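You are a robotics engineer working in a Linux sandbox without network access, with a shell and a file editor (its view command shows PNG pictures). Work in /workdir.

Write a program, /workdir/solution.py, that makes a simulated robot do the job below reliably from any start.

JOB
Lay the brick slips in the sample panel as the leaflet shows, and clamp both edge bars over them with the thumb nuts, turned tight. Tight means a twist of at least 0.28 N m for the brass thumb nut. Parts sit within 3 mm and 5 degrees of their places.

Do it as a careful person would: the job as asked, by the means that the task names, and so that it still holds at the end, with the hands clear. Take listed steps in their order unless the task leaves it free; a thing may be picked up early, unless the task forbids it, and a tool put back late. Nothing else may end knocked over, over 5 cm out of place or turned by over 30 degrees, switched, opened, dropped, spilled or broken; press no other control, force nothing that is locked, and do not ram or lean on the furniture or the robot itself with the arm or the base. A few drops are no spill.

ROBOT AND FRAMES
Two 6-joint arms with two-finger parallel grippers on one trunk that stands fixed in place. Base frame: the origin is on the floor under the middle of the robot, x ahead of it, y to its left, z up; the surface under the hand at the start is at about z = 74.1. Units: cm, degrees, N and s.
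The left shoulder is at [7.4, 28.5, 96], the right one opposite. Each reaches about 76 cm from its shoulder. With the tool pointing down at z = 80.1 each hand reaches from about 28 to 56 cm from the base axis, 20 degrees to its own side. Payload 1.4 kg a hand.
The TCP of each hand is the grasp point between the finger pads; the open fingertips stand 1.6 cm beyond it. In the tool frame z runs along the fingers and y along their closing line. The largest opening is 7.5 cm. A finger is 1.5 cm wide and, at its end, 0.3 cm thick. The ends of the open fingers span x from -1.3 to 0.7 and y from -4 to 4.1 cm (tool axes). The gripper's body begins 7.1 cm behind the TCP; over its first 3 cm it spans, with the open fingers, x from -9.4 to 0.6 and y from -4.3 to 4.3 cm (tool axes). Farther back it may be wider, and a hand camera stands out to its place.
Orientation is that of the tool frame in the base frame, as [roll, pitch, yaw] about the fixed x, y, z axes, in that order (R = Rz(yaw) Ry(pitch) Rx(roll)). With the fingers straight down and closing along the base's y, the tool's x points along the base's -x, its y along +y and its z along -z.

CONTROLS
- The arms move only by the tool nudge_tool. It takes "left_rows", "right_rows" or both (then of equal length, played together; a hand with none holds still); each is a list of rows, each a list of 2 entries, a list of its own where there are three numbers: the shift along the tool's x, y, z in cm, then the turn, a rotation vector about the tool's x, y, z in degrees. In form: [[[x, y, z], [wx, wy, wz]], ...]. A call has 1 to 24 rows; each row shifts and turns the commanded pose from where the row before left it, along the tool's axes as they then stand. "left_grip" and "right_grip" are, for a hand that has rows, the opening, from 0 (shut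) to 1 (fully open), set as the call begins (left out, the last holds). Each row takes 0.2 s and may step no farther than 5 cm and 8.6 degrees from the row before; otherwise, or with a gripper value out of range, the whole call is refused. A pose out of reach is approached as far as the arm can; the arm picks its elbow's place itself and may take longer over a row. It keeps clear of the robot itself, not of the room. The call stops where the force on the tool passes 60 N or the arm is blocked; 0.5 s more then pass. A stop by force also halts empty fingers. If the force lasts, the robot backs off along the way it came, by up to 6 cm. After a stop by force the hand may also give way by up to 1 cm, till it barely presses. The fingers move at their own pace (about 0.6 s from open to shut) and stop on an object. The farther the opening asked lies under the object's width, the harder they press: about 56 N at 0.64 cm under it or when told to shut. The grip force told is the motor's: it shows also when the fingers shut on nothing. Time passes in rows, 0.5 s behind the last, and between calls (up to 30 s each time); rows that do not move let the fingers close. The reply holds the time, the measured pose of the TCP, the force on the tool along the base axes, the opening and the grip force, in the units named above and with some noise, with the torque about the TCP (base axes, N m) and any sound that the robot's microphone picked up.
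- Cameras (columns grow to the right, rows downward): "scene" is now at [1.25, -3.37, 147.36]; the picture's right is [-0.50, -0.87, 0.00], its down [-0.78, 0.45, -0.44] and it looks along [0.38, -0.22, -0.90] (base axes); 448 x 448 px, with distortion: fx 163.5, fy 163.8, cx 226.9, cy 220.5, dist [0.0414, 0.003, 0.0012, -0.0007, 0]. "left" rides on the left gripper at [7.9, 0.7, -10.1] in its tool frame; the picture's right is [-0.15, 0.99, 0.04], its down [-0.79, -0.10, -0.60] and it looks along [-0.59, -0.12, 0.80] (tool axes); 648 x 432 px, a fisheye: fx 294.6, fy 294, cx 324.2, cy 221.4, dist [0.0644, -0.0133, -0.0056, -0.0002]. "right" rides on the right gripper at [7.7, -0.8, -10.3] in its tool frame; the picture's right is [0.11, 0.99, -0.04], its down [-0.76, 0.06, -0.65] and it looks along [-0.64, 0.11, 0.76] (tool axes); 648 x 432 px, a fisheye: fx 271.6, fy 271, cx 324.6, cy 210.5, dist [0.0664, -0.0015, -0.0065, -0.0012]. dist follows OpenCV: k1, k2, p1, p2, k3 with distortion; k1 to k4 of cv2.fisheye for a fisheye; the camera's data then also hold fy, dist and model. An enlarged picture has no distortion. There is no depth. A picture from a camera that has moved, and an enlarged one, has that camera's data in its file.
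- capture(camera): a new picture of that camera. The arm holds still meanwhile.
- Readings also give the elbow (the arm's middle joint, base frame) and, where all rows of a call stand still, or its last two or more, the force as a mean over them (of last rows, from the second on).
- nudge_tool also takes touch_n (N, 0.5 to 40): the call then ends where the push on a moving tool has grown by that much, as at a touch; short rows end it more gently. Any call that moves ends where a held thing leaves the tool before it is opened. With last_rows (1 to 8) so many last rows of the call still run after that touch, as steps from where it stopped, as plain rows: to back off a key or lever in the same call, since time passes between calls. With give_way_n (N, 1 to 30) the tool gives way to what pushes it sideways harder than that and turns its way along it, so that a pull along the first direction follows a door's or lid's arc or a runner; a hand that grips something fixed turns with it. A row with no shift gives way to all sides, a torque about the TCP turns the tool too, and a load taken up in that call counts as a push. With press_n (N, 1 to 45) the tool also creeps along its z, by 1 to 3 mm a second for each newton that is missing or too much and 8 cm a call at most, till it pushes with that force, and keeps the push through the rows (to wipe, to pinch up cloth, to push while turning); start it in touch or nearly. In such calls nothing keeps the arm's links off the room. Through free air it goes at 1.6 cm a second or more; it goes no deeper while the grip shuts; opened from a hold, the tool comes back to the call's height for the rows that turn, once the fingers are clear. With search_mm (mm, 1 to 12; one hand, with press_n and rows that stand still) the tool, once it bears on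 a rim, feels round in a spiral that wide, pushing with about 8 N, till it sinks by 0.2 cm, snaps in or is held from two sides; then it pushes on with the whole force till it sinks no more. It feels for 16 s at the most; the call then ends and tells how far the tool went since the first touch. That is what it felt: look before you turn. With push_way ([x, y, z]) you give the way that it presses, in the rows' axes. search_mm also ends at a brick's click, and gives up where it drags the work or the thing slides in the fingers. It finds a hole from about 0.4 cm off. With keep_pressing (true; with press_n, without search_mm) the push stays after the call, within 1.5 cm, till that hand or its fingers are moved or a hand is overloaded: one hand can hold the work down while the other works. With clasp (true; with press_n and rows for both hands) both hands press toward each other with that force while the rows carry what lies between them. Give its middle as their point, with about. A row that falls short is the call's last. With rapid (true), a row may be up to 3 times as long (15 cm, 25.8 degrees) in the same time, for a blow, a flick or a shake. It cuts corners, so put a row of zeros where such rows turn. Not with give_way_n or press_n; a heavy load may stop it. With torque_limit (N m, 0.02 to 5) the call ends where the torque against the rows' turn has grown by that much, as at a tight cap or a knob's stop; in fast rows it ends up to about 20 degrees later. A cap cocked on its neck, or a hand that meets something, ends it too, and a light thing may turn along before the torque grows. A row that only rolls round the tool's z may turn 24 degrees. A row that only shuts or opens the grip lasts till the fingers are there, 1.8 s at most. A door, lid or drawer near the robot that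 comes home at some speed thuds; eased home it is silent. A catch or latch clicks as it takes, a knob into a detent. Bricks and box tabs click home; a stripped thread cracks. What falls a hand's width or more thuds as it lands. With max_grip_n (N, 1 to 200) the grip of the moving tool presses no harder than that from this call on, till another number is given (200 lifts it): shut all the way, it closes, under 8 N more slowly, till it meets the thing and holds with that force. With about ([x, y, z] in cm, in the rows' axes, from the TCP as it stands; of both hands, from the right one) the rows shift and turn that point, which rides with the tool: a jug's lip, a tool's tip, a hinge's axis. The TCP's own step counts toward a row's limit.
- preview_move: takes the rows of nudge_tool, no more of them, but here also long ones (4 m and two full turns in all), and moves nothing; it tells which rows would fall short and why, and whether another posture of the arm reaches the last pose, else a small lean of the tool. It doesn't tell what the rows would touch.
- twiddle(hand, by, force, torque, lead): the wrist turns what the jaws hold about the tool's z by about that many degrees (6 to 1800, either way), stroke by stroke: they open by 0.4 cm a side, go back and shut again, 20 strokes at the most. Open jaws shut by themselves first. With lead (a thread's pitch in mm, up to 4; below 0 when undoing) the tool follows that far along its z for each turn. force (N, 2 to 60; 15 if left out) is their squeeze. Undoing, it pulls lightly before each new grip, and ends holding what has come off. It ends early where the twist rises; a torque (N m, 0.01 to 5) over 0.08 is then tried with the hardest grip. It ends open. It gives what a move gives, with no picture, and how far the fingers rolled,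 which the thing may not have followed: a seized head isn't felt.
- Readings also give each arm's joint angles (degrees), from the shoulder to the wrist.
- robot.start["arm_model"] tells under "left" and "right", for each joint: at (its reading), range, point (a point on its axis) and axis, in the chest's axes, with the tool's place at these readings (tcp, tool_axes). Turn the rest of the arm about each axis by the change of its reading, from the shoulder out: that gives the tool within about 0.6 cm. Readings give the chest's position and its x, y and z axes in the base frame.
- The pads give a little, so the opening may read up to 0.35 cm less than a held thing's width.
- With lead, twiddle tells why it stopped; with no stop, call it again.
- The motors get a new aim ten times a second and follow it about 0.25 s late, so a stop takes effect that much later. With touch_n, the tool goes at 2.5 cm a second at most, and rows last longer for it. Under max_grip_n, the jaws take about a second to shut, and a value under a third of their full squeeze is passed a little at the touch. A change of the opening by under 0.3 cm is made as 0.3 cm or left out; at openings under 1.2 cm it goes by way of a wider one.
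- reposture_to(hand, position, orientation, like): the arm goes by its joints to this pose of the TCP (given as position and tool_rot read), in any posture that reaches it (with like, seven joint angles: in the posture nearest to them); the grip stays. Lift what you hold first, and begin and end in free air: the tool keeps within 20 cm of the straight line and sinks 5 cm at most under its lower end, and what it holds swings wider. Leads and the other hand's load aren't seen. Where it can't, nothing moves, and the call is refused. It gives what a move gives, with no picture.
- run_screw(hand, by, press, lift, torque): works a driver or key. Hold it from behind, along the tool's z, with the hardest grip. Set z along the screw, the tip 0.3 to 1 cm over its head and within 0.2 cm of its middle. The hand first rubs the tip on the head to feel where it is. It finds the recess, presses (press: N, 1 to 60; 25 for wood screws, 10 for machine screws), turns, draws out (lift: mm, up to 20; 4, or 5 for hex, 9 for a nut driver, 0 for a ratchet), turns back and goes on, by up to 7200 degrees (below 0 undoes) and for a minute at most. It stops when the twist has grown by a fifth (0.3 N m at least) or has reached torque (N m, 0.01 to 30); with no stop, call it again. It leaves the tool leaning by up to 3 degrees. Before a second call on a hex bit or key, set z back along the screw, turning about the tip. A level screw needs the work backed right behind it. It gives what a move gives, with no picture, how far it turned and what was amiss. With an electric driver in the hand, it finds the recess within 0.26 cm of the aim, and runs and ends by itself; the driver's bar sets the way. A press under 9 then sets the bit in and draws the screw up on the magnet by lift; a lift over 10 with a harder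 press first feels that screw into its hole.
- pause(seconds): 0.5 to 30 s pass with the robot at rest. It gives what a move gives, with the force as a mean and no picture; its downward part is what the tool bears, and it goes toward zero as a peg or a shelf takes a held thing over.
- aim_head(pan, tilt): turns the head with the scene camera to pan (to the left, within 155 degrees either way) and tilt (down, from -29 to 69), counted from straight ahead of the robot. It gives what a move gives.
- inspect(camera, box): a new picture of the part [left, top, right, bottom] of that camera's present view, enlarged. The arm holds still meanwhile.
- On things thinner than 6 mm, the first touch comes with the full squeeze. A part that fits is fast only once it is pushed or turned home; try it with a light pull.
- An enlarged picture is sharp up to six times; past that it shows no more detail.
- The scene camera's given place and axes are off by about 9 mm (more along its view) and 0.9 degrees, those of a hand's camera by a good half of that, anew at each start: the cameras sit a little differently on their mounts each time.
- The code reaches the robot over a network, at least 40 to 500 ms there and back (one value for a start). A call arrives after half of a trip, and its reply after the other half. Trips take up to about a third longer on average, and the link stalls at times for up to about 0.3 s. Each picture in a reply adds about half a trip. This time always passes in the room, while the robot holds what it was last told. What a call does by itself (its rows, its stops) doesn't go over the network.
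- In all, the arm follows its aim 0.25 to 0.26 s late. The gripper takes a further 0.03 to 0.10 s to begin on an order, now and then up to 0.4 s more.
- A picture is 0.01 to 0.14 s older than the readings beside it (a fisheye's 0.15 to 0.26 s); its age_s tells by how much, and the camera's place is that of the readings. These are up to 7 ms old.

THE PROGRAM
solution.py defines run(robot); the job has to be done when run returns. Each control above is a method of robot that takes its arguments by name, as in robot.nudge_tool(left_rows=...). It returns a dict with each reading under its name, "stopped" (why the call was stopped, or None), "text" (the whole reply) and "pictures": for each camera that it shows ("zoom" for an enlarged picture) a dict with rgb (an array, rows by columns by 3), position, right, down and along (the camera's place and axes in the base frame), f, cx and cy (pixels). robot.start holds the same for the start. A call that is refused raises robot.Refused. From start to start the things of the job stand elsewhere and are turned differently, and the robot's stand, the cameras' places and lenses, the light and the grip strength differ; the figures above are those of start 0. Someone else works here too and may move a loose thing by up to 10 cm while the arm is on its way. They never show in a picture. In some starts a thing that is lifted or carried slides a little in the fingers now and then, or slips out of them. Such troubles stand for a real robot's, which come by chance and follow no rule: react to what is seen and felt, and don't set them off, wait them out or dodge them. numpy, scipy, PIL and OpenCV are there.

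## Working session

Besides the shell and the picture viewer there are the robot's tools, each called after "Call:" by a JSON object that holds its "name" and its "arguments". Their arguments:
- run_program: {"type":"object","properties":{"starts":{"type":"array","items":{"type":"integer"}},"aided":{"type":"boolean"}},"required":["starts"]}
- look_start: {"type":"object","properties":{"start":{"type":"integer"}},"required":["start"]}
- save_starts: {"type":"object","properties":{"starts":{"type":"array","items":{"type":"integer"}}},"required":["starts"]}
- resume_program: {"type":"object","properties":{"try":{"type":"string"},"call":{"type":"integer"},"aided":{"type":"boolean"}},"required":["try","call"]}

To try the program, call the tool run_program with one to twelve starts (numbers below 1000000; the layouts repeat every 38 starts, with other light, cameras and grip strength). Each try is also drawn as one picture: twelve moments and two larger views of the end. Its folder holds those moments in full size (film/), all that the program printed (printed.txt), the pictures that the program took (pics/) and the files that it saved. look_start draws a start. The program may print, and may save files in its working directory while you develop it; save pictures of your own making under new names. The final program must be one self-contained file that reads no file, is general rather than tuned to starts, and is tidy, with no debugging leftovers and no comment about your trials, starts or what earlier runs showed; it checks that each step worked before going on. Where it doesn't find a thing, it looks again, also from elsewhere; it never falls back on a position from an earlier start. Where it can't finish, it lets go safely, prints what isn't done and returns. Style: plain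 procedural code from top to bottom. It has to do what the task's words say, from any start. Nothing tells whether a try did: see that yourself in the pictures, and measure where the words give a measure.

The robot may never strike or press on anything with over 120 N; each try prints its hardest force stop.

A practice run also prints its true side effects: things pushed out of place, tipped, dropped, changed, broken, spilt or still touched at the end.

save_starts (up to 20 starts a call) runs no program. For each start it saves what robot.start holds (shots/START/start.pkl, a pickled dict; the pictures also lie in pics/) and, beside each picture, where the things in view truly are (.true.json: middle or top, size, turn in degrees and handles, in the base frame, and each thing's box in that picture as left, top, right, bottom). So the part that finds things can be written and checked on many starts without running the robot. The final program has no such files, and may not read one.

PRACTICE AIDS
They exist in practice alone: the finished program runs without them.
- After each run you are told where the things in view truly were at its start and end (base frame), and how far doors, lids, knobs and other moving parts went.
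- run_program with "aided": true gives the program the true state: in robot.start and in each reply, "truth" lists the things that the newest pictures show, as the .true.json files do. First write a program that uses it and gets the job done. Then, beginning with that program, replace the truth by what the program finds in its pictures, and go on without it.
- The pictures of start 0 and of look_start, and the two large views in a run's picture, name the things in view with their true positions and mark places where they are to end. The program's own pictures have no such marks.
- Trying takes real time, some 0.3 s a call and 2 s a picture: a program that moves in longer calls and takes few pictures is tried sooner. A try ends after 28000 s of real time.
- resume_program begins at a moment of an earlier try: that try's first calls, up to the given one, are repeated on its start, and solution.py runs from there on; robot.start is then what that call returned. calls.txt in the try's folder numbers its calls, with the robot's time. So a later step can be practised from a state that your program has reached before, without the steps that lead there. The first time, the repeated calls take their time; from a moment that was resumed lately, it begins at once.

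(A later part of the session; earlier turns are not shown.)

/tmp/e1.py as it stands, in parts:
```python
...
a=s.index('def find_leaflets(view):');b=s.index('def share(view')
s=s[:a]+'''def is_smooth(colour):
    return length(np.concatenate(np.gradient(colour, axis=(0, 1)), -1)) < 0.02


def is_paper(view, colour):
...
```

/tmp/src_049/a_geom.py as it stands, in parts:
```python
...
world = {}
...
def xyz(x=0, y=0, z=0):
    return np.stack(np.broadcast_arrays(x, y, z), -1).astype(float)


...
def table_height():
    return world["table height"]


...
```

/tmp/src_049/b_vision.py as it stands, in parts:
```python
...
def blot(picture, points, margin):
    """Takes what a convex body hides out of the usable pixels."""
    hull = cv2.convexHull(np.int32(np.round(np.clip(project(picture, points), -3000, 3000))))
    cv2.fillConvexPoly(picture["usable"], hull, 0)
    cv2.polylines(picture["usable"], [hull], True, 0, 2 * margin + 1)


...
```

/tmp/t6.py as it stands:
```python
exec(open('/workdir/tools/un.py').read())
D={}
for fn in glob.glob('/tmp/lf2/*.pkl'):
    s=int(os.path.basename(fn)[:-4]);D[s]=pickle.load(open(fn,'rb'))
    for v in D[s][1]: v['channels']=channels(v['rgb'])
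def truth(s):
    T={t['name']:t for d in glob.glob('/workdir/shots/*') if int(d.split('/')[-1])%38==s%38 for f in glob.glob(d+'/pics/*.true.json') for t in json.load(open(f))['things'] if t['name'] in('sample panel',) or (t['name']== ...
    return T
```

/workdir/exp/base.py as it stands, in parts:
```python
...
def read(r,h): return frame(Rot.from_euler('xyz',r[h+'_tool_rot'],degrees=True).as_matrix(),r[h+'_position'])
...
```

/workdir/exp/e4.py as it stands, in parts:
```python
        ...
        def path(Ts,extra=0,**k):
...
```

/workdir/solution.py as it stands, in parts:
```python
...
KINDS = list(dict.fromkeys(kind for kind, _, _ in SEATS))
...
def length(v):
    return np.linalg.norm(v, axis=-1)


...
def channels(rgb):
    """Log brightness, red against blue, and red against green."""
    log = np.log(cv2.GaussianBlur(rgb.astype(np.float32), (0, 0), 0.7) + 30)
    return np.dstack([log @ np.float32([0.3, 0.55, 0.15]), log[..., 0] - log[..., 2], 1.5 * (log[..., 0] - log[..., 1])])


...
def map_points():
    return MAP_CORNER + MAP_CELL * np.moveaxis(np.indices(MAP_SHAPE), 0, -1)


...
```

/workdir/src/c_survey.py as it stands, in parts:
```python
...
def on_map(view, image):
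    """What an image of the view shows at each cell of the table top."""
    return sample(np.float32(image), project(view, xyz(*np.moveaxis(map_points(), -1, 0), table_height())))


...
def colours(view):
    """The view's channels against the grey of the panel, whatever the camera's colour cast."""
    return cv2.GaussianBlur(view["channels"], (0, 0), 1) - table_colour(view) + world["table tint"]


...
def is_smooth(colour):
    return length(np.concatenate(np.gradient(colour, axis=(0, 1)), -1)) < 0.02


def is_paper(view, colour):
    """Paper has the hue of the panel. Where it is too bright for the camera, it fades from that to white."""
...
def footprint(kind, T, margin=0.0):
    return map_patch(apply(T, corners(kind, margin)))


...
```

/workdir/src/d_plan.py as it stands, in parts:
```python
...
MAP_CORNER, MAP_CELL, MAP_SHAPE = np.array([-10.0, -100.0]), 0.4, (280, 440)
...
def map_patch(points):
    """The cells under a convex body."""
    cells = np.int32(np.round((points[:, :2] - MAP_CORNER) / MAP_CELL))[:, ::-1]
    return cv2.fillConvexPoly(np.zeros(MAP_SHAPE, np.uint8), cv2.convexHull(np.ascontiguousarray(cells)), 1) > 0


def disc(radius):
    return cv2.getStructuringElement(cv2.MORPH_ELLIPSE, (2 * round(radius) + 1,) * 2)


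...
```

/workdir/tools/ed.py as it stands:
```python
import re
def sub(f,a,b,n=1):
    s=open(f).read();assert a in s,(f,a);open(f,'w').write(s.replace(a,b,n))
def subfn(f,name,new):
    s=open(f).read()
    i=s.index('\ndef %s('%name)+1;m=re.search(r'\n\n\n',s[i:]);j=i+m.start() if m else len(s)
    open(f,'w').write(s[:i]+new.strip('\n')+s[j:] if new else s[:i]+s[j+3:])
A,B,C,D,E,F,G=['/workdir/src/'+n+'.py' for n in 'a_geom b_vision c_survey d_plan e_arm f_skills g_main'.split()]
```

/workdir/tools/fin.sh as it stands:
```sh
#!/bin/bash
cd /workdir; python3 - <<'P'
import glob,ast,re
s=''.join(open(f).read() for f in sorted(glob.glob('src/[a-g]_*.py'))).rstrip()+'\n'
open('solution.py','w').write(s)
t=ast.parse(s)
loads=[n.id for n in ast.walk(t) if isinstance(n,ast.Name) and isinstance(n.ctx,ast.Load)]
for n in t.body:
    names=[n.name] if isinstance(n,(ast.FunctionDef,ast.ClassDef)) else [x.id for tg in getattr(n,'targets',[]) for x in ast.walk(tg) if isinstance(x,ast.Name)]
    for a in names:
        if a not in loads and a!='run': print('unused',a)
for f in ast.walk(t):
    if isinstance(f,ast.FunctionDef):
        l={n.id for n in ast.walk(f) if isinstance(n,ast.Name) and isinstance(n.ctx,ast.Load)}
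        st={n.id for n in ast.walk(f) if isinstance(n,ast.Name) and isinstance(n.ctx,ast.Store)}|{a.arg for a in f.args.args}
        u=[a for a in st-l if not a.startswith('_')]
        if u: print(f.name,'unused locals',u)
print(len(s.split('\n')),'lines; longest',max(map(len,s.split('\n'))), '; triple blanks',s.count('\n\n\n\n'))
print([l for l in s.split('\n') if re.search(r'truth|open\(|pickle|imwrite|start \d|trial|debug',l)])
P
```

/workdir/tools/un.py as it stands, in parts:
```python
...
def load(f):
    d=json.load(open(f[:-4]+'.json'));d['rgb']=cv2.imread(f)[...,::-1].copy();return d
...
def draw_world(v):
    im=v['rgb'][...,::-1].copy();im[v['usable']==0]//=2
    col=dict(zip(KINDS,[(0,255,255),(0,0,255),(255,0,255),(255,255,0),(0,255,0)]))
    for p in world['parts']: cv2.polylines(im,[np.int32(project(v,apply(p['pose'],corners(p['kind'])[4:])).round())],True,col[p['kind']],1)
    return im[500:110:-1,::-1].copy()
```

View /tmp/a.png

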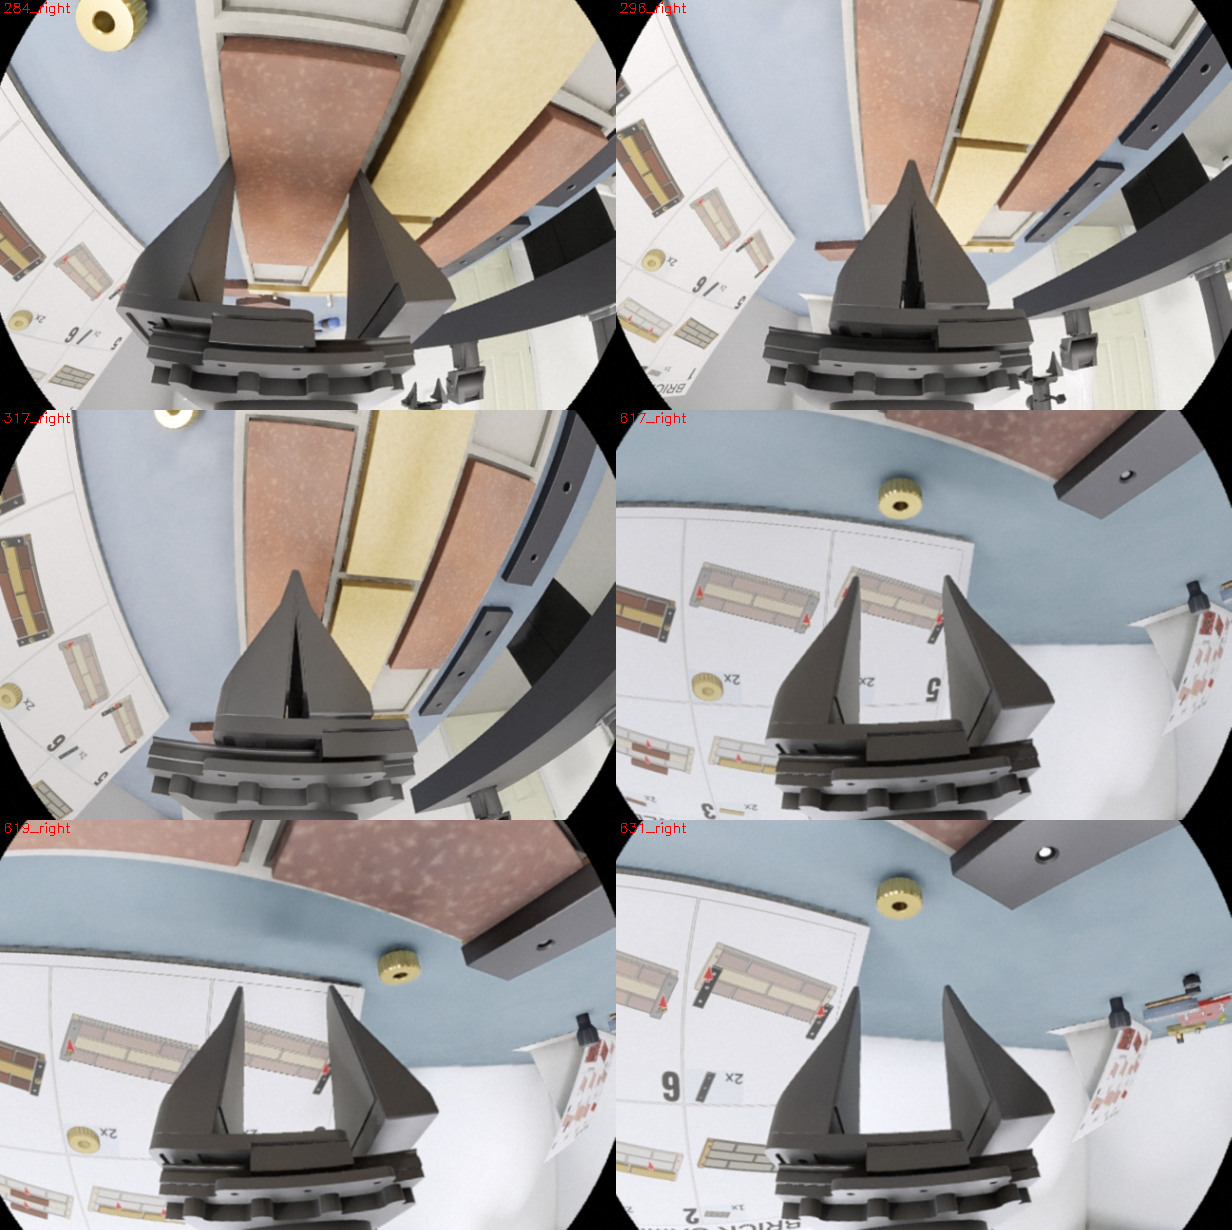

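```bash
cd /workdir; cat > /tmp/t16.py <<'E'
import os
os.environ['OMP_NUM_THREADS']='1';os.environ['OPENBLAS_NUM_THREADS']='1'
exec(open('/workdir/tools/un.py').read())
cv2.setNumThreads(1)
import copy
old={};exec(open('/workdir/ends/final_v2.py').read(),old)
def job(fn):
    s=int(os.path.basename(fn)[:-4]);w,V=pickle.load(open(fn,'rb'));view=V[0];view['channels']=channels(view['rgb']);res=[];W=[]
    for g in (old,globals()):
        g['world'].clear();g['world'].update(copy.deepcopy(w))
        g['head_view']=lambda r: dict(view,usable=view['usable'].copy())
        g['survey'](None);res.append([len(g['loose_parts'](k)) for k in KINDS]);W.append(dict(g['world']))
    extra=[(p['kind'],p['pose'][:2,3].round().tolist()) for p in W[1]['parts'] if not any(q['kind']==p['kind'] and length(q['pose'][:2,3]-p['pose'][:2,3])<.5 for q in W[0]['parts'])]
    m=(length(map_points()-w['panel'][:2,3])<60)&(map_points()[...,0]<78)
    more=((W[1]['clutter']>W[0]['clutter']+3)&m).sum()*.16;less=((W[1]['clutter']<W[0]['clutter']-3)&m).sum()*.16
    if res[0]!=res[1] or extra or more>25 or less>25: print(s,s%38,*res,extra,round(more),round(less),flush=True)
from multiprocessing import Pool
with Pool(2) as p: p.map(job,sorted(glob.glob('/tmp/lf2/*.pkl')),1)
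E
time python3 /tmp/t16.py; tools/fin.sh; sed -n 118,160p src/c_survey.py; awk 'length>140' solution.py | wc -l
```

```text
1007 19 [2, 2, 4, 2, 2] [2, 2, 4, 2, 2] [] 331 73
1011 23 [2, 2, 4, 2, 2] [2, 2, 4, 2, 2] [] 298 28
1015 27 [2, 2, 3, 2, 2] [2, 2, 4, 2, 2] [('half slip', [54.0, -59.0])] 0 311
1016 28 [2, 2, 4, 2, 2] [2, 2, 4, 2, 2] [] 6 31
1021 33 [2, 2, 4, 2, 2] [2, 2, 4, 2, 2] [] 295 85
1930 lines; longest 157 ; triple blanks 0
[]
    set_scale(world["scale"] * (eye[2] - table_height()) / (eye[2] - world["panel"][2, 3]))


def is_smooth(colour):
    return length(np.concatenate(np.gradient(colour, axis=(0, 1)), -1)) < 0.02


def is_paper(view, colour):
    """Paper has the hue of the panel. Where it is too bright for the camera, it fades from that to white."""
    tint, hue = world["table tint"][1:], colour[..., 1:]
    white = tint - table_colour(view)[1:]
    fading = np.clip(hue @ white / (white @ white + 1e-6), 0, 1) * (view["rgb"].max(-1) > 240)
    paper = fading[..., None] * white
    return (length(hue - paper) < 0.43 * length(tint - paper)) & (colour[..., 0] > -0.25)


def find_leaflets(view):
    """The standing leaflets, each as the four corners of its foot and the two of its ridge. They
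    are the large patches of paper that have print on them."""
    colour, leaflets = colours(view), []
    paper = (on_map(view, is_paper(view, colour) & view["usable"]) > 0.5) & ~footprint("panel", world["panel"], 1.2)
    plain = on_map(view, is_smooth(colour) | (view["usable"] == 0))
    for outline in cv2.findContours(cv2.morphologyEx(np.uint8(paper), cv2.MORPH_OPEN, np.ones((3, 3))), cv2.RETR_EXTERNAL, cv2.CHAIN_APPROX_NONE)[0]:
        hull, border = (MAP_CORNER + MAP_CELL * cells[:, 0, ::-1] for cells in (cv2.approxPolyDP(cv2.convexHull(outline), 2.5, True), outline))
        inside = cv2.erode(np.uint8(map_patch(hull)), disc(4)) > 0
        if cv2.contourArea(outline) * MAP_CELL ** 2 > 80 and hull[:, 0].min() > 35 and plain[inside].sum() < 0.87 * inside.sum():
            sides = np.roll(hull, -1, 0) - hull
            front = np.argmax(sides[:, 1] - 2 * np.abs(sides[:, 0]) - 3 * (hull[:, 0] + sides[:, 0] / 2))
            along = xyz(*sides[front]) / length(sides[front])
            back, border = np.cross(along, (0, 0, 1)), xyz(*(border - hull[front]).T)
            first, last = np.percentile(border[np.abs(border @ back) < 1.2] @ along, [2, 98])
            size = np.clip(last - first, 38, 50)
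            profile = xyz(*hull[front], table_height()) + size * np.array([0 * back, 0.46 * back, 0.23 * back + xyz(z=0.63)])
            leaflets.append(np.r_[profile + first * along, profile + last * along])
    return leaflets


def hide_print(view):
    """Masks the leaflets' pictures of the parts, but not their blank edges, beside which a real part may lie."""
    for leaflet in world["leaflets"]:
        blot(view, 0.98 * leaflet + 0.02 * np.roll(leaflet, 3, 0), 0)


4
real	4m45.973s
user	9m11.024s
sys	0m7.129s
```

```bash
cd /workdir; cat > /tmp/e4.py <<'E'
exec(open('/workdir/tools/ed.py').read())
subfn(C,'find_leaflets','''
def leaflet_on(hull, border):
    """The leaflet that stands on the near side of a patch: the four corners of its foot and the two of its ridge."""
    sides = np.roll(hull, -1, 0) - hull
    front = np.argmax(sides[:, 1] - 2 * np.abs(sides[:, 0]) - 3 * (hull[:, 0] + sides[:, 0] / 2))
    along = xyz(*sides[front]) / length(sides[front])
    back, border = np.cross(along, (0, 0, 1)), xyz(*(border - hull[front]).T)
    first, last = np.percentile(border[np.abs(border @ back) < 1.2] @ along, [2, 98])
    profile = np.clip(last - first, 38, 50) * np.array([0 * back, 0.46 * back, 0.23 * back + xyz(z=0.63)])
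    return xyz(*hull[front], table_height()) + np.r_[profile + first * along, profile + last * along]


def find_leaflets(view):
    """The standing leaflets: the large patches of paper that have print on them."""
    colour, leaflets = colours(view), []
    paper = (on_map(view, is_paper(view, colour) & view["usable"]) > 0.5) & ~footprint("panel", world["panel"], 1.2)
    paper = cv2.morphologyEx(np.uint8(paper), cv2.MORPH_OPEN, np.ones((3, 3)))
    plain = on_map(view, is_smooth(colour) | (view["usable"] == 0))
    for outline in cv2.findContours(paper, cv2.RETR_EXTERNAL, cv2.CHAIN_APPROX_NONE)[0]:
        hull = MAP_CORNER + MAP_CELL * cv2.approxPolyDP(cv2.convexHull(outline), 2.5, True)[:, 0, ::-1]
        if cv2.contourArea(outline) * MAP_CELL ** 2 > 80 and hull[:, 0].min() > 35:
            inside = cv2.erode(np.uint8(map_patch(hull)), disc(4)) > 0
            if plain[inside].sum() < 0.87 * inside.sum():
                leaflets.append(leaflet_on(hull, MAP_CORNER + MAP_CELL * outline[:, 0, ::-1]))
    return leaflets
''')
E
python3 /tmp/e4.py; tools/fin.sh; cat > /tmp/t17.py <<'E'
exec(open('/tmp/t6.py').read())
ims=[]
for s in sorted(D,key=lambda s:s%38):
    w,V=D[s];world.clear();world.update(w)
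    for k,view in enumerate(V):
        for l in find_leaflets(view):
            d=l[3]-l[0];a=np.degrees(np.arctan2(d[1],d[0]))-90
            if abs(a)>15: print(s,k,l[[0,3],:2].ravel()-np.tile(w['panel'][:2,3],2),round(a))
w,V=D[1011];world.clear();world.update(w);view=V[0];L=find_leaflets(view);print([l[[0,3],:2].ravel() for l in L])
for l in L: blot(view,l,3)
cv2.imwrite('/tmp/a.png',draw_world(view))
E
python3 /tmp/t17.py
```

```text
1935 lines; longest 157 ; triple blanks 0
[]
[array([ 64.02, -49.09,  60.31,  -4.54]), array([58.  , 58.81, 58.4 , 75.62])]
```

View /tmp/a.png

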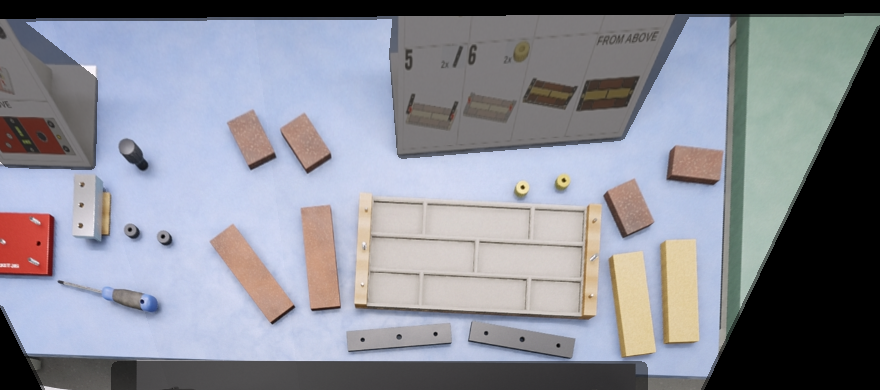

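```bash
cd /workdir; cp solution.py ends/final_v3.py
```

```text
(no output)
```

Call:
{"name": "run_program", "arguments": {"starts": [1022,1023,1024,1025,1026,1027,1028,1029,1030,1031,1032,1033]}}

```text
start 1022: the program ran to its end; ended at 935 s after 523 calls; force stops 0; side effects: none; picture: runs/067_start1022/film.png
truly, at the start (base frame, cm): sample panel middle [35.8, -16.9, 76.9], turned -101.0 degrees; yellow brick slip middle [35.2, 26.8, 75.5], turned 71.0 degrees; yellow brick slip middle [30.9, -46.0, 75.5], turned 14.0 degrees; red brick slip middle [37.6, 9.9, 75.5], turned -7.0 degrees; red brick slip middle [30.8, -65.6, 75.5], turned 64.0 degrees; brown half slip middle [55.2, 8.4, 75.5], turned -28.0 degrees; brown half slip middle [47.9, 17.6, 75.5], turned 74.0 degrees; brown half slip middle [58.3, -48.2, 75.5], turned -23.0 degrees; brown half slip middle [47.2, -57.2, 75.5], turned -125.0 degrees; edge bar middle [21.4, -5.3, 75.3], turned 1.0 degrees; edge bar middle [18.0, -34.7, 75.3], turned -7.0 degrees; brass thumb nut middle [50.6, 29.3, 75.5], turned 168.0 degrees; brass thumb nut middle [51.9, -33.9, 75.5], turned -70.0 degrees; leaflet middle [69.4, -17.7, 88.6], turned -102.0 degrees; fence nut middle [45.4, 44.3, 75.6], turned -56.0 degrees; handle knob middle [53.9, 41.7, 77.3], turned -135.0 degrees
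truly, at the end (base frame, cm): sample panel middle [35.8, -16.9, 76.9], turned -101.0 degrees; yellow brick slip middle [37.6, -7.6, 76.6], turned -101.0 degrees; yellow brick slip middle [34.1, -26.2, 76.6], turned 79.0 degrees; red brick slip middle [29.7, -15.8, 76.6], turned -101.0 degrees; red brick slip middle [42.0, -18.0, 76.6], turned -101.0 degrees; brown half slip middle [44.5, -4.2, 76.6], turned -101.0 degrees; brown half slip middle [32.3, -1.8, 76.6], turned -101.0 degrees; brown half slip middle [27.3, -29.6, 76.6], turned 80.0 degrees; brown half slip middle [39.3, -32.0, 76.6], turned -101.0 degrees; edge bar middle [30.4, -2.1, 77.8], turned 55.0 degrees; edge bar middle [32.2, -36.1, 77.8], turned 79.0 degrees; brass thumb nut middle [50.6, 29.3, 75.5], turned 168.0 degrees; brass thumb nut middle [51.9, -33.9, 75.5], turned -70.0 degrees; cross screwdriver middle [31.7, 51.9, 76.5], turned 26.0 degrees
A step failed: the arm did not arrive.
A step failed: no edge bar can be reached.
A step failed: no edge bar can be reached.
A step failed: no edge bar can be reached.
A step failed: no edge bar can be reached.
A step failed: no edge bar can be reached.
A step failed: no edge bar can be reached.
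A step failed: no edge bar can be reached.
A step failed: no edge bar can be reached.
Giving up: the step failed 8 times.
Not done: 1 x edge bar, 2 x thumb nut

start 1023: the program ran to its end; ended at 1376 s after 732 calls; force stops 0; side effects: none; picture: runs/067_start1023/film.png
truly, at the start (base frame, cm): sample panel middle [43.8, -19.1, 76.1], turned -92.0 degrees; yellow brick slip middle [39.3, 14.0, 74.6], turned 154.0 degrees; yellow brick slip middle [36.3, -48.8, 74.6], turned 4.0 degrees; red brick slip middle [38.7, 31.3, 74.6], turned 78.0 degrees; red brick slip middle [40.2, -59.1, 74.6], turned -164.0 degrees; brown half slip middle [61.1, 14.0, 74.6], turned 73.0 degrees; brown half slip middle [48.8, 25.9, 74.6], turned -17.0 degrees; brown half slip middle [59.3, -37.1, 74.6], turned -83.0 degrees; brown half slip middle [67.8, -56.2, 74.6], turned -143.0 degrees; edge bar middle [29.1, -5.2, 74.3], turned 0.0 degrees; edge bar middle [27.1, -31.4, 74.3], turned 6.0 degrees; brass thumb nut middle [58.6, 4.1, 74.6], turned -64.0 degrees; brass thumb nut middle [59.1, -15.2, 74.6], turned 59.0 degrees; fence nut middle [48.7, 44.9, 74.6], turned -139.0 degrees; cross screwdriver middle [36.6, 52.9, 75.3], turned 54.0 degrees
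truly, at the end (base frame, cm): sample panel middle [43.9, -19.0, 76.1], turned -92.0 degrees; yellow brick slip middle [44.2, -8.6, 75.8], turned 88.0 degrees; yellow brick slip middle [43.6, -29.6, 75.8], turned 88.0 degrees; red brick slip middle [37.0, -18.7, 75.8], turned -92.0 degrees; red brick slip middle [50.7, -19.3, 75.8], turned -92.0 degrees; brown half slip middle [51.3, -3.5, 75.8], turned -92.0 degrees; brown half slip middle [37.4, -3.1, 75.8], turned -92.0 degrees; brown half slip middle [50.1, -34.9, 75.8], turned 88.0 degrees; brown half slip middle [36.4, -34.6, 75.8], turned -92.0 degrees; edge bar middle [43.1, -40.9, 77.1], turned -92.0 degrees; edge bar middle [44.6, 2.8, 77.1], turned 88.0 degrees; brass thumb nut middle [44.6, 2.8, 78.4], turned 179.0 degrees; brass thumb nut middle [43.1, -40.9, 78.4], turned 37.0 degrees; cross screwdriver middle [36.6, 52.9, 75.3], turned 54.0 degrees
A step failed: the thumb nut is not where it was.
The panel is laid and both thumb nuts are tight.

start 1024: the program ran to its end; ended at 1324 s after 750 calls; force stops 0; side effects: none; picture: runs/067_start1024/film.png
truly, at the start (base frame, cm): sample panel middle [46.1, -17.8, 76.8], turned -91.0 degrees; yellow brick slip middle [27.9, 29.6, 75.4], turned -80.0 degrees; yellow brick slip middle [42.7, -44.8, 75.4], turned -4.0 degrees; red brick slip middle [31.8, 8.3, 75.4], turned -176.0 degrees; red brick slip middle [39.2, -58.5, 75.4], turned 153.0 degrees; brown half slip middle [61.1, 13.1, 75.4], turned 125.0 degrees; brown half slip middle [51.3, 25.7, 75.4], turned -89.0 degrees; brown half slip middle [61.9, -47.4, 75.4], turned 106.0 degrees; brown half slip middle [56.0, -59.0, 75.4], turned -78.0 degrees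; edge bar middle [28.9, -6.6, 75.1], turned 0.0 degrees; edge bar middle [29.7, -32.3, 75.1], turned 3.0 degrees; brass thumb nut middle [51.0, 8.9, 75.4], turned -155.0 degrees
truly, at the end (base frame, cm): sample panel middle [46.1, -17.8, 76.8], turned -91.0 degrees; yellow brick slip middle [46.3, -8.0, 76.5], turned -91.0 degrees; yellow brick slip middle [45.9, -27.7, 76.5], turned 89.0 degrees; red brick slip middle [52.5, -18.0, 76.5], turned -91.0 degrees; red brick slip middle [39.5, -17.6, 76.5], turned -91.0 degrees; brown half slip middle [52.9, -3.2, 76.5], turned 89.0 degrees; brown half slip middle [39.9, -3.0, 76.5], turned -91.0 degrees; brown half slip middle [39.3, -32.6, 76.5], turned 89.0 degrees; brown half slip middle [52.3, -32.8, 76.5], turned -91.0 degrees; edge bar middle [45.7, -38.3, 77.7], turned -91.0 degrees; edge bar middle [46.5, 2.7, 77.7], turned 89.0 degrees; brass thumb nut middle [46.5, 2.7, 78.9], turned -2.0 degrees; brass thumb nut middle [45.7, -38.3, 78.9], turned 153.0 degrees; cross screwdriver middle [24.0, 52.3, 76.1], turned 123.0 degrees; fence nut middle [40.6, 51.0, 75.3], turned -137.0 degrees
A step failed: the arm did not arrive.
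The panel is laid and both thumb nuts are tight.

start 1025: the program ran to its end; ended at 1393 s after 707 calls; force stops 0; side effects: none; picture: runs/067_start1025/film.png
truly, at the start (base frame, cm): sample panel middle [36.7, -16.9, 77.0], turned -94.0 degrees; yellow brick slip middle [27.5, -58.9, 75.7], turned -26.0 degrees; yellow brick slip middle [33.3, 23.3, 75.7], turned -148.0 degrees; red brick slip middle [30.5, 11.0, 75.7], turned 11.0 degrees; red brick slip middle [34.1, -50.5, 75.7], turned 178.0 degrees; brown half slip middle [67.3, 14.0, 75.7], turned 17.0 degrees; brown half slip middle [52.1, 12.2, 75.7], turned -75.0 degrees; brown half slip middle [58.3, -44.6, 75.7], turned 59.0 degrees; brown half slip middle [55.9, -58.4, 75.7], turned -32.0 degrees; edge bar middle [22.8, -5.6, 75.5], turned -8.0 degrees; edge bar middle [20.3, -33.5, 75.5], turned -3.0 degrees; brass thumb nut middle [53.3, -23.3, 75.7], turned 60.0 degrees; brass thumb nut middle [55.8, -15.7, 75.7], turned -11.0 degrees
truly, at the end (base frame, cm): sample panel middle [36.7, -16.9, 77.0], turned -94.0 degrees; yellow brick slip middle [36.0, -26.3, 76.8], turned 86.0 degrees; yellow brick slip middle [37.3, -7.3, 76.8], turned 86.0 degrees; red brick slip middle [30.6, -16.5, 76.8], turned 86.0 degrees; red brick slip middle [43.0, -17.2, 76.8], turned -94.0 degrees; brown half slip middle [43.9, -3.0, 76.8], turned -94.0 degrees; brown half slip middle [31.4, -2.3, 76.8], turned -94.0 degrees; brown half slip middle [29.5, -30.7, 76.8], turned 86.0 degrees; brown half slip middle [42.0, -31.4, 76.8], turned 86.0 degrees; edge bar middle [35.4, -36.5, 78.0], turned -94.0 degrees; edge bar middle [38.1, 2.8, 78.0], turned -94.0 degrees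; brass thumb nut middle [35.4, -36.6, 79.1], turned 7.0 degrees; brass thumb nut middle [38.1, 2.8, 79.1], turned -28.0 degrees; cross screwdriver middle [33.8, 59.6, 76.6], turned 77.0 degrees
The panel is laid and both thumb nuts are tight.

start 1026: the program ran to its end; ended at 1577 s after 780 calls; force stops 0; side effects: none; picture: runs/067_start1026/film.png
truly, at the start (base frame, cm): sample panel middle [38.7, -32.9, 76.2], turned -103.0 degrees; yellow brick slip middle [39.0, 1.1, 74.8], turned -132.0 degrees; yellow brick slip middle [29.7, -61.9, 74.8], turned -6.0 degrees; red brick slip middle [41.2, 16.2, 74.8], turned 177.0 degrees; red brick slip middle [25.8, -73.3, 74.8], turned 147.0 degrees; brown half slip middle [52.3, -0.8, 74.8], turned 161.0 degrees; brown half slip middle [55.7, 10.6, 74.8], turned 46.0 degrees; brown half slip middle [54.4, -76.7, 74.8], turned -28.0 degrees; brown half slip middle [50.4, -65.8, 74.8], turned -140.0 degrees; edge bar middle [24.2, -14.0, 74.6], turned -14.0 degrees; edge bar middle [23.4, -35.7, 74.6], turned -15.0 degrees; brass thumb nut middle [53.1, -49.5, 74.8], turned 83.0 degrees; brass thumb nut middle [56.9, -16.5, 74.8], turned 111.0 degrees; fence nut middle [48.9, 30.4, 74.9], turned -96.0 degrees; cross screwdriver middle [36.0, 39.8, 75.6], turned 55.0 degrees
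truly, at the end (base frame, cm): sample panel middle [38.7, -32.9, 76.2], turned -102.0 degrees; yellow brick slip middle [40.9, -23.4, 76.0], turned -102.0 degrees; yellow brick slip middle [36.5, -42.6, 76.0], turned -102.0 degrees; red brick slip middle [32.3, -31.6, 76.0], turned 77.0 degrees; red brick slip middle [45.1, -34.3, 76.0], turned -102.0 degrees; brown half slip middle [35.5, -17.2, 76.0], turned 78.0 degrees; brown half slip middle [41.8, -48.7, 76.0], turned 78.0 degrees; brown half slip middle [48.3, -19.9, 76.0], turned 78.0 degrees; brown half slip middle [29.2, -46.0, 76.0], turned -102.0 degrees; edge bar middle [34.3, -52.9, 77.2], turned -102.0 degrees; edge bar middle [43.1, -12.9, 77.2], turned -102.0 degrees; brass thumb nut middle [34.3, -52.9, 78.4], turned 82.0 degrees; brass thumb nut middle [43.1, -12.9, 78.4], turned -65.0 degrees; cross screwdriver middle [36.0, 39.8, 75.6], turned 55.0 degrees
A step failed: the arm did not arrive.
The panel is laid and both thumb nuts are tight.

start 1027: the program ran to its end; ended at 1246 s after 725 calls; force stops 0; side effects: none; picture: runs/067_start1027/film.png
truly, at the start (base frame, cm): sample panel middle [42.6, -17.7, 76.9], turned -84.0 degrees; yellow brick slip middle [34.6, 29.2, 75.3], turned 86.0 degrees; yellow brick slip middle [38.9, -58.4, 75.3], turned 16.0 degrees; red brick slip middle [33.5, 13.3, 75.3], turned -1.0 degrees; red brick slip middle [39.3, -47.7, 75.3], turned -1.0 degrees; brown half slip middle [45.6, 26.9, 75.3], turned -179.0 degrees; brown half slip middle [62.5, 18.1, 75.3], turned -18.0 degrees; brown half slip middle [71.1, -43.6, 75.3], turned 169.0 degrees; brown half slip middle [59.6, -58.6, 75.3], turned 84.0 degrees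; edge bar middle [24.1, -5.2, 75.0], turned 6.0 degrees; edge bar middle [28.3, -31.0, 75.0], turned 8.0 degrees; brass thumb nut middle [59.0, -15.8, 75.3], turned 70.0 degrees; brass thumb nut middle [60.0, -20.7, 75.3], turned 54.0 degrees; fence nut middle [39.2, 45.9, 75.2], turned -129.0 degrees
truly, at the end (base frame, cm): sample panel middle [42.6, -17.7, 76.9], turned -84.0 degrees; yellow brick slip middle [41.4, -6.7, 76.6], turned -84.0 degrees; yellow brick slip middle [43.7, -28.6, 76.6], turned -84.0 degrees; red brick slip middle [49.8, -17.1, 76.6], turned 96.0 degrees; red brick slip middle [35.4, -18.5, 76.6], turned 96.0 degrees; brown half slip middle [33.8, -2.0, 76.6], turned 96.0 degrees; brown half slip middle [48.3, -0.7, 76.6], turned -84.0 degrees; brown half slip middle [51.4, -33.5, 76.6], turned 96.0 degrees; brown half slip middle [37.2, -34.9, 76.6], turned 96.0 degrees; edge bar middle [40.4, 5.0, 77.9], turned 96.0 degrees; edge bar middle [45.0, -40.4, 77.9], turned 96.0 degrees; brass thumb nut middle [40.4, 5.0, 79.3], turned -1.0 degrees; brass thumb nut middle [44.9, -40.4, 79.3], turned -176.0 degrees; cross screwdriver middle [22.5, 52.2, 76.0], turned 103.0 degrees; fence nut middle [38.5, 52.4, 75.2], turned -25.0 degrees; fence nut middle [39.2, 45.9, 75.2], turned -129.0 degrees
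The panel is laid and both thumb nuts are tight.

start 1028: the program ran to its end; ended at 1392 s after 729 calls; force stops 0; side effects: none; picture: runs/067_start1028/film.png
truly, at the start (base frame, cm): sample panel middle [45.0, -18.7, 75.3], turned -89.0 degrees; yellow brick slip middle [40.2, 14.2, 73.9], turned 173.0 degrees; yellow brick slip middle [36.8, -59.9, 73.9], turned 164.0 degrees; red brick slip middle [36.8, -47.9, 73.9], turned -29.0 degrees; red brick slip middle [45.6, 27.0, 73.9], turned -24.0 degrees; brown half slip middle [72.3, 5.1, 73.9], turned -22.0 degrees; brown half slip middle [64.4, 19.4, 73.9], turned -70.0 degrees; brown half slip middle [71.0, -46.7, 73.9], turned 23.0 degrees; brown half slip middle [59.0, -58.8, 73.9], turned -75.0 degrees; edge bar middle [28.7, -2.4, 73.7], turned -6.0 degrees; edge bar middle [29.2, -26.2, 73.7], turned 1.0 degrees; brass thumb nut middle [56.1, 7.8, 73.9], turned -63.0 degrees; brass thumb nut middle [54.1, -48.7, 73.9], turned 7.0 degrees; fence nut middle [52.5, 43.5, 73.9], turned -125.0 degrees; cross screwdriver middle [44.0, 60.8, 74.8], turned 102.0 degrees; handle knob middle [58.4, 43.0, 75.6], turned -119.0 degrees
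truly, at the end (base frame, cm): sample panel middle [44.9, -18.7, 75.3], turned -89.0 degrees; yellow brick slip middle [44.9, -9.1, 75.0], turned 91.0 degrees; yellow brick slip middle [45.0, -28.4, 75.1], turned -89.0 degrees; red brick slip middle [38.5, -18.7, 75.1], turned 91.0 degrees; red brick slip middle [51.3, -18.6, 75.1], turned 91.0 degrees; brown half slip middle [51.2, -4.1, 75.0], turned -89.0 degrees; brown half slip middle [38.4, -4.3, 75.0], turned -89.0 degrees; brown half slip middle [38.7, -33.3, 75.0], turned -89.0 degrees; brown half slip middle [51.5, -33.3, 75.0], turned -89.0 degrees; edge bar middle [45.3, -38.9, 76.2], turned -89.0 degrees; edge bar middle [44.6, 1.5, 76.2], turned 91.0 degrees; brass thumb nut middle [44.7, 1.5, 77.4], turned 146.0 degrees; brass thumb nut middle [45.2, -39.0, 77.4], turned -140.0 degrees
The panel is laid and both thumb nuts are tight.

start 1029: the program ran to its end; ended at 1258 s after 664 calls; force stops 0; side effects: none; picture: runs/067_start1029/film.png
truly, at the start (base frame, cm): sample panel middle [38.4, -14.8, 75.8], turned -95.0 degrees; yellow brick slip middle [33.3, 24.9, 74.4], turned -7.0 degrees; yellow brick slip middle [28.5, -45.0, 74.4], turned 8.0 degrees; red brick slip middle [34.3, 15.9, 74.4], turned -12.0 degrees; red brick slip middle [29.4, -61.2, 74.4], turned 142.0 degrees; brown half slip middle [57.2, 7.5, 74.4], turned -113.0 degrees; brown half slip middle [34.4, 36.2, 74.4], turned -109.0 degrees; brown half slip middle [59.3, -42.6, 74.4], turned 7.0 degrees; brown half slip middle [52.2, -57.6, 74.4], turned -150.0 degrees; edge bar middle [24.8, -1.5, 74.1], turned -5.0 degrees; edge bar middle [21.9, -25.5, 74.1], turned -5.0 degrees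; brass thumb nut middle [52.1, 17.8, 74.4], turned -47.0 degrees; brass thumb nut middle [36.4, -50.8, 74.4], turned 133.0 degrees; leaflet middle [68.6, -17.3, 86.3], turned -95.0 degrees; fence nut middle [46.3, 46.8, 74.3], turned -141.0 degrees
truly, at the end (base frame, cm): sample panel middle [38.3, -14.8, 75.8], turned -95.0 degrees; yellow brick slip middle [39.3, -4.4, 75.6], turned -95.0 degrees; yellow brick slip middle [37.5, -25.3, 75.6], turned 86.0 degrees; red brick slip middle [31.5, -14.3, 75.6], turned -95.0 degrees; red brick slip middle [45.1, -15.3, 75.6], turned -95.0 degrees; brown half slip middle [30.2, -30.0, 75.6], turned -95.0 degrees; brown half slip middle [32.7, 1.5, 75.6], turned 85.0 degrees; brown half slip middle [46.6, 0.2, 75.6], turned 85.0 degrees; brown half slip middle [43.9, -31.1, 75.6], turned -95.0 degrees; edge bar middle [36.5, -36.6, 76.9], turned -95.0 degrees; edge bar middle [40.1, 7.0, 76.9], turned 85.0 degrees; brass thumb nut middle [40.1, 7.0, 78.2], turned -67.0 degrees; brass thumb nut middle [36.5, -36.5, 78.2], turned -53.0 degrees; cross screwdriver middle [38.7, 62.4, 75.1], turned 82.0 degrees
The panel is laid and both thumb nuts are tight.

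start 1030: the program ran to its end; ended at 1182 s after 674 calls; force stops 0; side effects: none; picture: runs/067_start1030/film.png
truly, at the start (base frame, cm): sample panel middle [35.6, -31.4, 75.4], turned -94.0 degrees; yellow brick slip middle [32.1, -61.7, 73.8], turned -180.0 degrees; yellow brick slip middle [36.1, -1.8, 73.8], turned 174.0 degrees; red brick slip middle [34.1, 8.9, 73.8], turned -13.0 degrees; red brick slip middle [24.2, -72.4, 73.8], turned -14.0 degrees; brown half slip middle [32.0, 20.7, 73.8], turned 0.0 degrees; brown half slip middle [56.2, -0.3, 73.8], turned -159.0 degrees; brown half slip middle [56.2, -58.5, 73.8], turned -3.0 degrees; brown half slip middle [44.9, -74.1, 73.8], turned -41.0 degrees; edge bar middle [20.6, -16.6, 73.6], turned -7.0 degrees; edge bar middle [18.9, -44.3, 73.6], turned -9.0 degrees; brass thumb nut middle [56.6, -12.2, 73.8], turned 17.0 degrees; brass thumb nut middle [46.2, -63.6, 73.8], turned 5.0 degrees; fence nut middle [45.8, 29.6, 73.8], turned -123.0 degrees
truly, at the end (base frame, cm): sample panel middle [35.6, -31.4, 75.4], turned -94.0 degrees; yellow brick slip middle [34.7, -42.1, 75.1], turned 86.0 degrees; yellow brick slip middle [36.4, -20.6, 75.1], turned -94.0 degrees; red brick slip middle [28.5, -30.9, 75.1], turned -94.0 degrees; red brick slip middle [42.6, -31.9, 75.1], turned 86.0 degrees; brown half slip middle [29.7, -14.7, 75.1], turned -95.0 degrees; brown half slip middle [41.4, -48.0, 75.1], turned 86.0 degrees; brown half slip middle [43.9, -15.9, 75.1], turned 86.0 degrees; brown half slip middle [27.2, -47.1, 75.1], turned -94.0 degrees; edge bar middle [37.4, -9.0, 76.4], turned 86.0 degrees; edge bar middle [33.9, -53.8, 76.4], turned 86.0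 degrees; brass thumb nut middle [37.4, -9.0, 77.7], turned 173.0 degrees; brass thumb nut middle [33.9, -53.8, 77.7], turned -8.0 degrees
The panel is laid and both thumb nuts are tight.

start 1031: the program ran to its end; ended at 1350 s after 723 calls; force stops 0; side effects: none; picture: runs/067_start1031/film.png
truly, at the start (base frame, cm): sample panel middle [37.0, -19.5, 76.1], turned -95.0 degrees; yellow brick slip middle [28.4, -48.4, 74.6], turned 174.0 degrees; yellow brick slip middle [32.8, 11.8, 74.6], turned 160.0 degrees; red brick slip middle [31.0, 32.5, 74.6], turned 106.0 degrees; red brick slip middle [25.0, -65.1, 74.6], turned -80.0 degrees; brown half slip middle [46.4, 20.5, 74.6], turned 117.0 degrees; brown half slip middle [72.1, 1.6, 74.6], turned -67.0 degrees; brown half slip middle [52.5, -43.1, 74.6], turned 94.0 degrees; brown half slip middle [55.6, -55.4, 74.6], turned 157.0 degrees; edge bar middle [22.2, -4.2, 74.3], turned 2.0 degrees; edge bar middle [20.0, -28.5, 74.3], turned -2.0 degrees; brass thumb nut middle [54.6, -1.2, 74.6], turned -48.0 degrees; brass thumb nut middle [50.0, -29.0, 74.6], turned -170.0 degrees; leaflet middle [71.0, -28.6, 86.4], turned -89.0 degrees; fence nut middle [45.1, 41.8, 74.6], turned -129.0 degrees
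truly, at the end (base frame, cm): sample panel middle [37.0, -19.5, 76.1], turned -95.0 degrees; yellow brick slip middle [36.1, -29.9, 75.8], turned -95.0 degrees; yellow brick slip middle [37.9, -9.1, 75.8], turned 85.0 degrees; red brick slip middle [30.2, -18.9, 75.8], turned 85.0 degrees; red brick slip middle [43.9, -20.0, 75.8], turned 85.0 degrees; brown half slip middle [31.5, -3.3, 75.8], turned 85.0 degrees; brown half slip middle [45.3, -4.5, 75.8], turned -95.0 degrees; brown half slip middle [42.5, -35.8, 75.8], turned 85.0 degrees; brown half slip middle [28.8, -34.6, 75.8], turned 85.0 degrees; edge bar middle [38.8, 2.2, 77.1], turned 85.0 degrees; edge bar middle [35.1, -41.2, 77.1], turned 85.0 degrees; brass thumb nut middle [38.9, 2.2, 78.4], turned 143.0 degrees; brass thumb nut middle [35.1, -41.2, 78.4], turned -100.0 degrees; cross screwdriver middle [31.7, 57.4, 75.4], turned 95.0 degrees
A step failed: the arm did not arrive.
The panel is laid and both thumb nuts are tight.

start 1032: the program ran to its end; ended at 1669 s after 855 calls; force stops 0; side effects: none; picture: runs/067_start1032/film.png
truly, at the start (base frame, cm): sample panel middle [37.1, -26.7, 76.8], turned -95.0 degrees; yellow brick slip middle [45.7, 20.8, 75.5], turned -20.0 degrees; yellow brick slip middle [26.5, -54.9, 75.5], turned 10.0 degrees; red brick slip middle [28.8, -66.2, 75.5], turned 171.0 degrees; red brick slip middle [21.7, -39.3, 75.5], turned -96.0 degrees; brown half slip middle [75.1, -8.8, 75.5], turned -128.0 degrees; brown half slip middle [43.4, 9.0, 75.5], turned -80.0 degrees; brown half slip middle [64.9, -66.7, 75.5], turned -138.0 degrees; brown half slip middle [45.7, -68.7, 75.5], turned 3.0 degrees; edge bar middle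 [22.2, -17.3, 75.3], turned -4.0 degrees; edge bar middle [29.2, 10.4, 75.3], turned -7.0 degrees; brass thumb nut middle [57.7, -16.1, 75.5], turned 34.0 degrees; brass thumb nut middle [59.4, -21.0, 75.5], turned 169.0 degrees; cross screwdriver middle [40.0, 40.8, 76.2], turned 95.0 degrees; fence nut middle [48.7, 39.3, 75.5], turned -128.0 degrees; fence nut middle [49.3, 30.7, 75.5], turned -110.0 degrees
truly, at the end (base frame, cm): sample panel middle [37.1, -26.7, 76.8], turned -95.0 degrees; yellow brick slip middle [38.0, -17.3, 76.6], turned -95.0 degrees; yellow brick slip middle [36.3, -36.1, 76.6], turned -95.0 degrees; red brick slip middle [43.4, -27.2, 76.6], turned -95.0 degrees; red brick slip middle [30.8, -26.2, 76.6], turned -95.0 degrees; brown half slip middle [44.6, -13.1, 76.6], turned -95.0 degrees; brown half slip middle [32.1, -12.0, 76.6], turned -95.0 degrees; brown half slip middle [29.5, -40.5, 76.6], turned -95.0 degrees; brown half slip middle [42.0, -41.4, 76.6], turned -95.0 degrees; edge bar middle [35.4, -46.5, 77.8], turned -95.0 degrees; edge bar middle [38.8, -7.0, 77.8], turned 85.0 degrees; brass thumb nut middle [35.3, -46.5, 78.9], turned 51.0 degrees; brass thumb nut middle [38.8, -7.0, 78.9], turned -79.0 degrees
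A step failed: the thumb nut is not where it was.
The panel is laid and both thumb nuts are tight.

start 1033: the program ran to its end; ended at 1371 s after 817 calls; force stops 0; side effects: none; picture: runs/067_start1033/film.png
truly, at the start (base frame, cm): sample panel middle [43.5, -17.2, 76.9], turned -91.0 degrees; yellow brick slip middle [34.7, 12.3, 75.3], turned 177.0 degrees; yellow brick slip middle [36.7, -48.0, 75.3], turned -6.0 degrees; red brick slip middle [39.4, 21.4, 75.3], turned -174.0 degrees; red brick slip middle [34.2, -57.3, 75.3], turned -5.0 degrees; brown half slip middle [59.6, 12.7, 75.3], turned -80.0 degrees; brown half slip middle [55.1, 30.5, 75.3], turned 1.0 degrees; brown half slip middle [58.3, -37.7, 75.3], turned -96.0 degrees; brown half slip middle [66.0, -51.1, 75.3], turned -109.0 degrees; edge bar middle [28.5, -7.3, 75.1], turned 1.0 degrees; edge bar middle [27.9, -30.4, 75.1], turned 1.0 degrees; brass thumb nut middle [57.6, -28.0, 75.3], turned 177.0 degrees; brass thumb nut middle [58.8, -0.5, 75.3], turned 112.0 degrees; fence nut middle [48.1, 44.8, 75.3], turned -71.0 degrees; cross screwdriver middle [32.6, 55.2, 76.1], turned 43.0 degrees
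truly, at the end (base frame, cm): sample panel middle [43.5, -17.2, 76.9], turned -91.0 degrees; yellow brick slip middle [43.7, -6.5, 76.6], turned 89.0 degrees; yellow brick slip middle [43.4, -28.1, 76.6], turned 89.0 degrees; red brick slip middle [50.7, -17.4, 76.6], turned -90.0 degrees; red brick slip middle [36.3, -17.2, 76.6], turned 89.0 degrees; brown half slip middle [50.8, -1.1, 76.6], turned -91.0 degrees; brown half slip middle [36.5, -0.9, 76.6], turned -90.0 degrees; brown half slip middle [50.5, -33.7, 76.6], turned -90.0 degrees; brown half slip middle [36.2, -33.5, 76.6], turned 90.0 degrees; edge bar middle [43.3, -39.8, 77.9], turned -91.0 degrees; edge bar middle [43.7, 5.3, 77.9], turned 89.0 degrees; brass thumb nut middle [43.3, -39.8, 79.3], turned 157.0 degrees; brass thumb nut middle [43.7, 5.3, 79.3], turned -109.0 degrees; cross screwdriver middle [32.6, 55.2, 76.1], turned 43.0 degrees
The panel is laid and both thumb nuts are tight.
```

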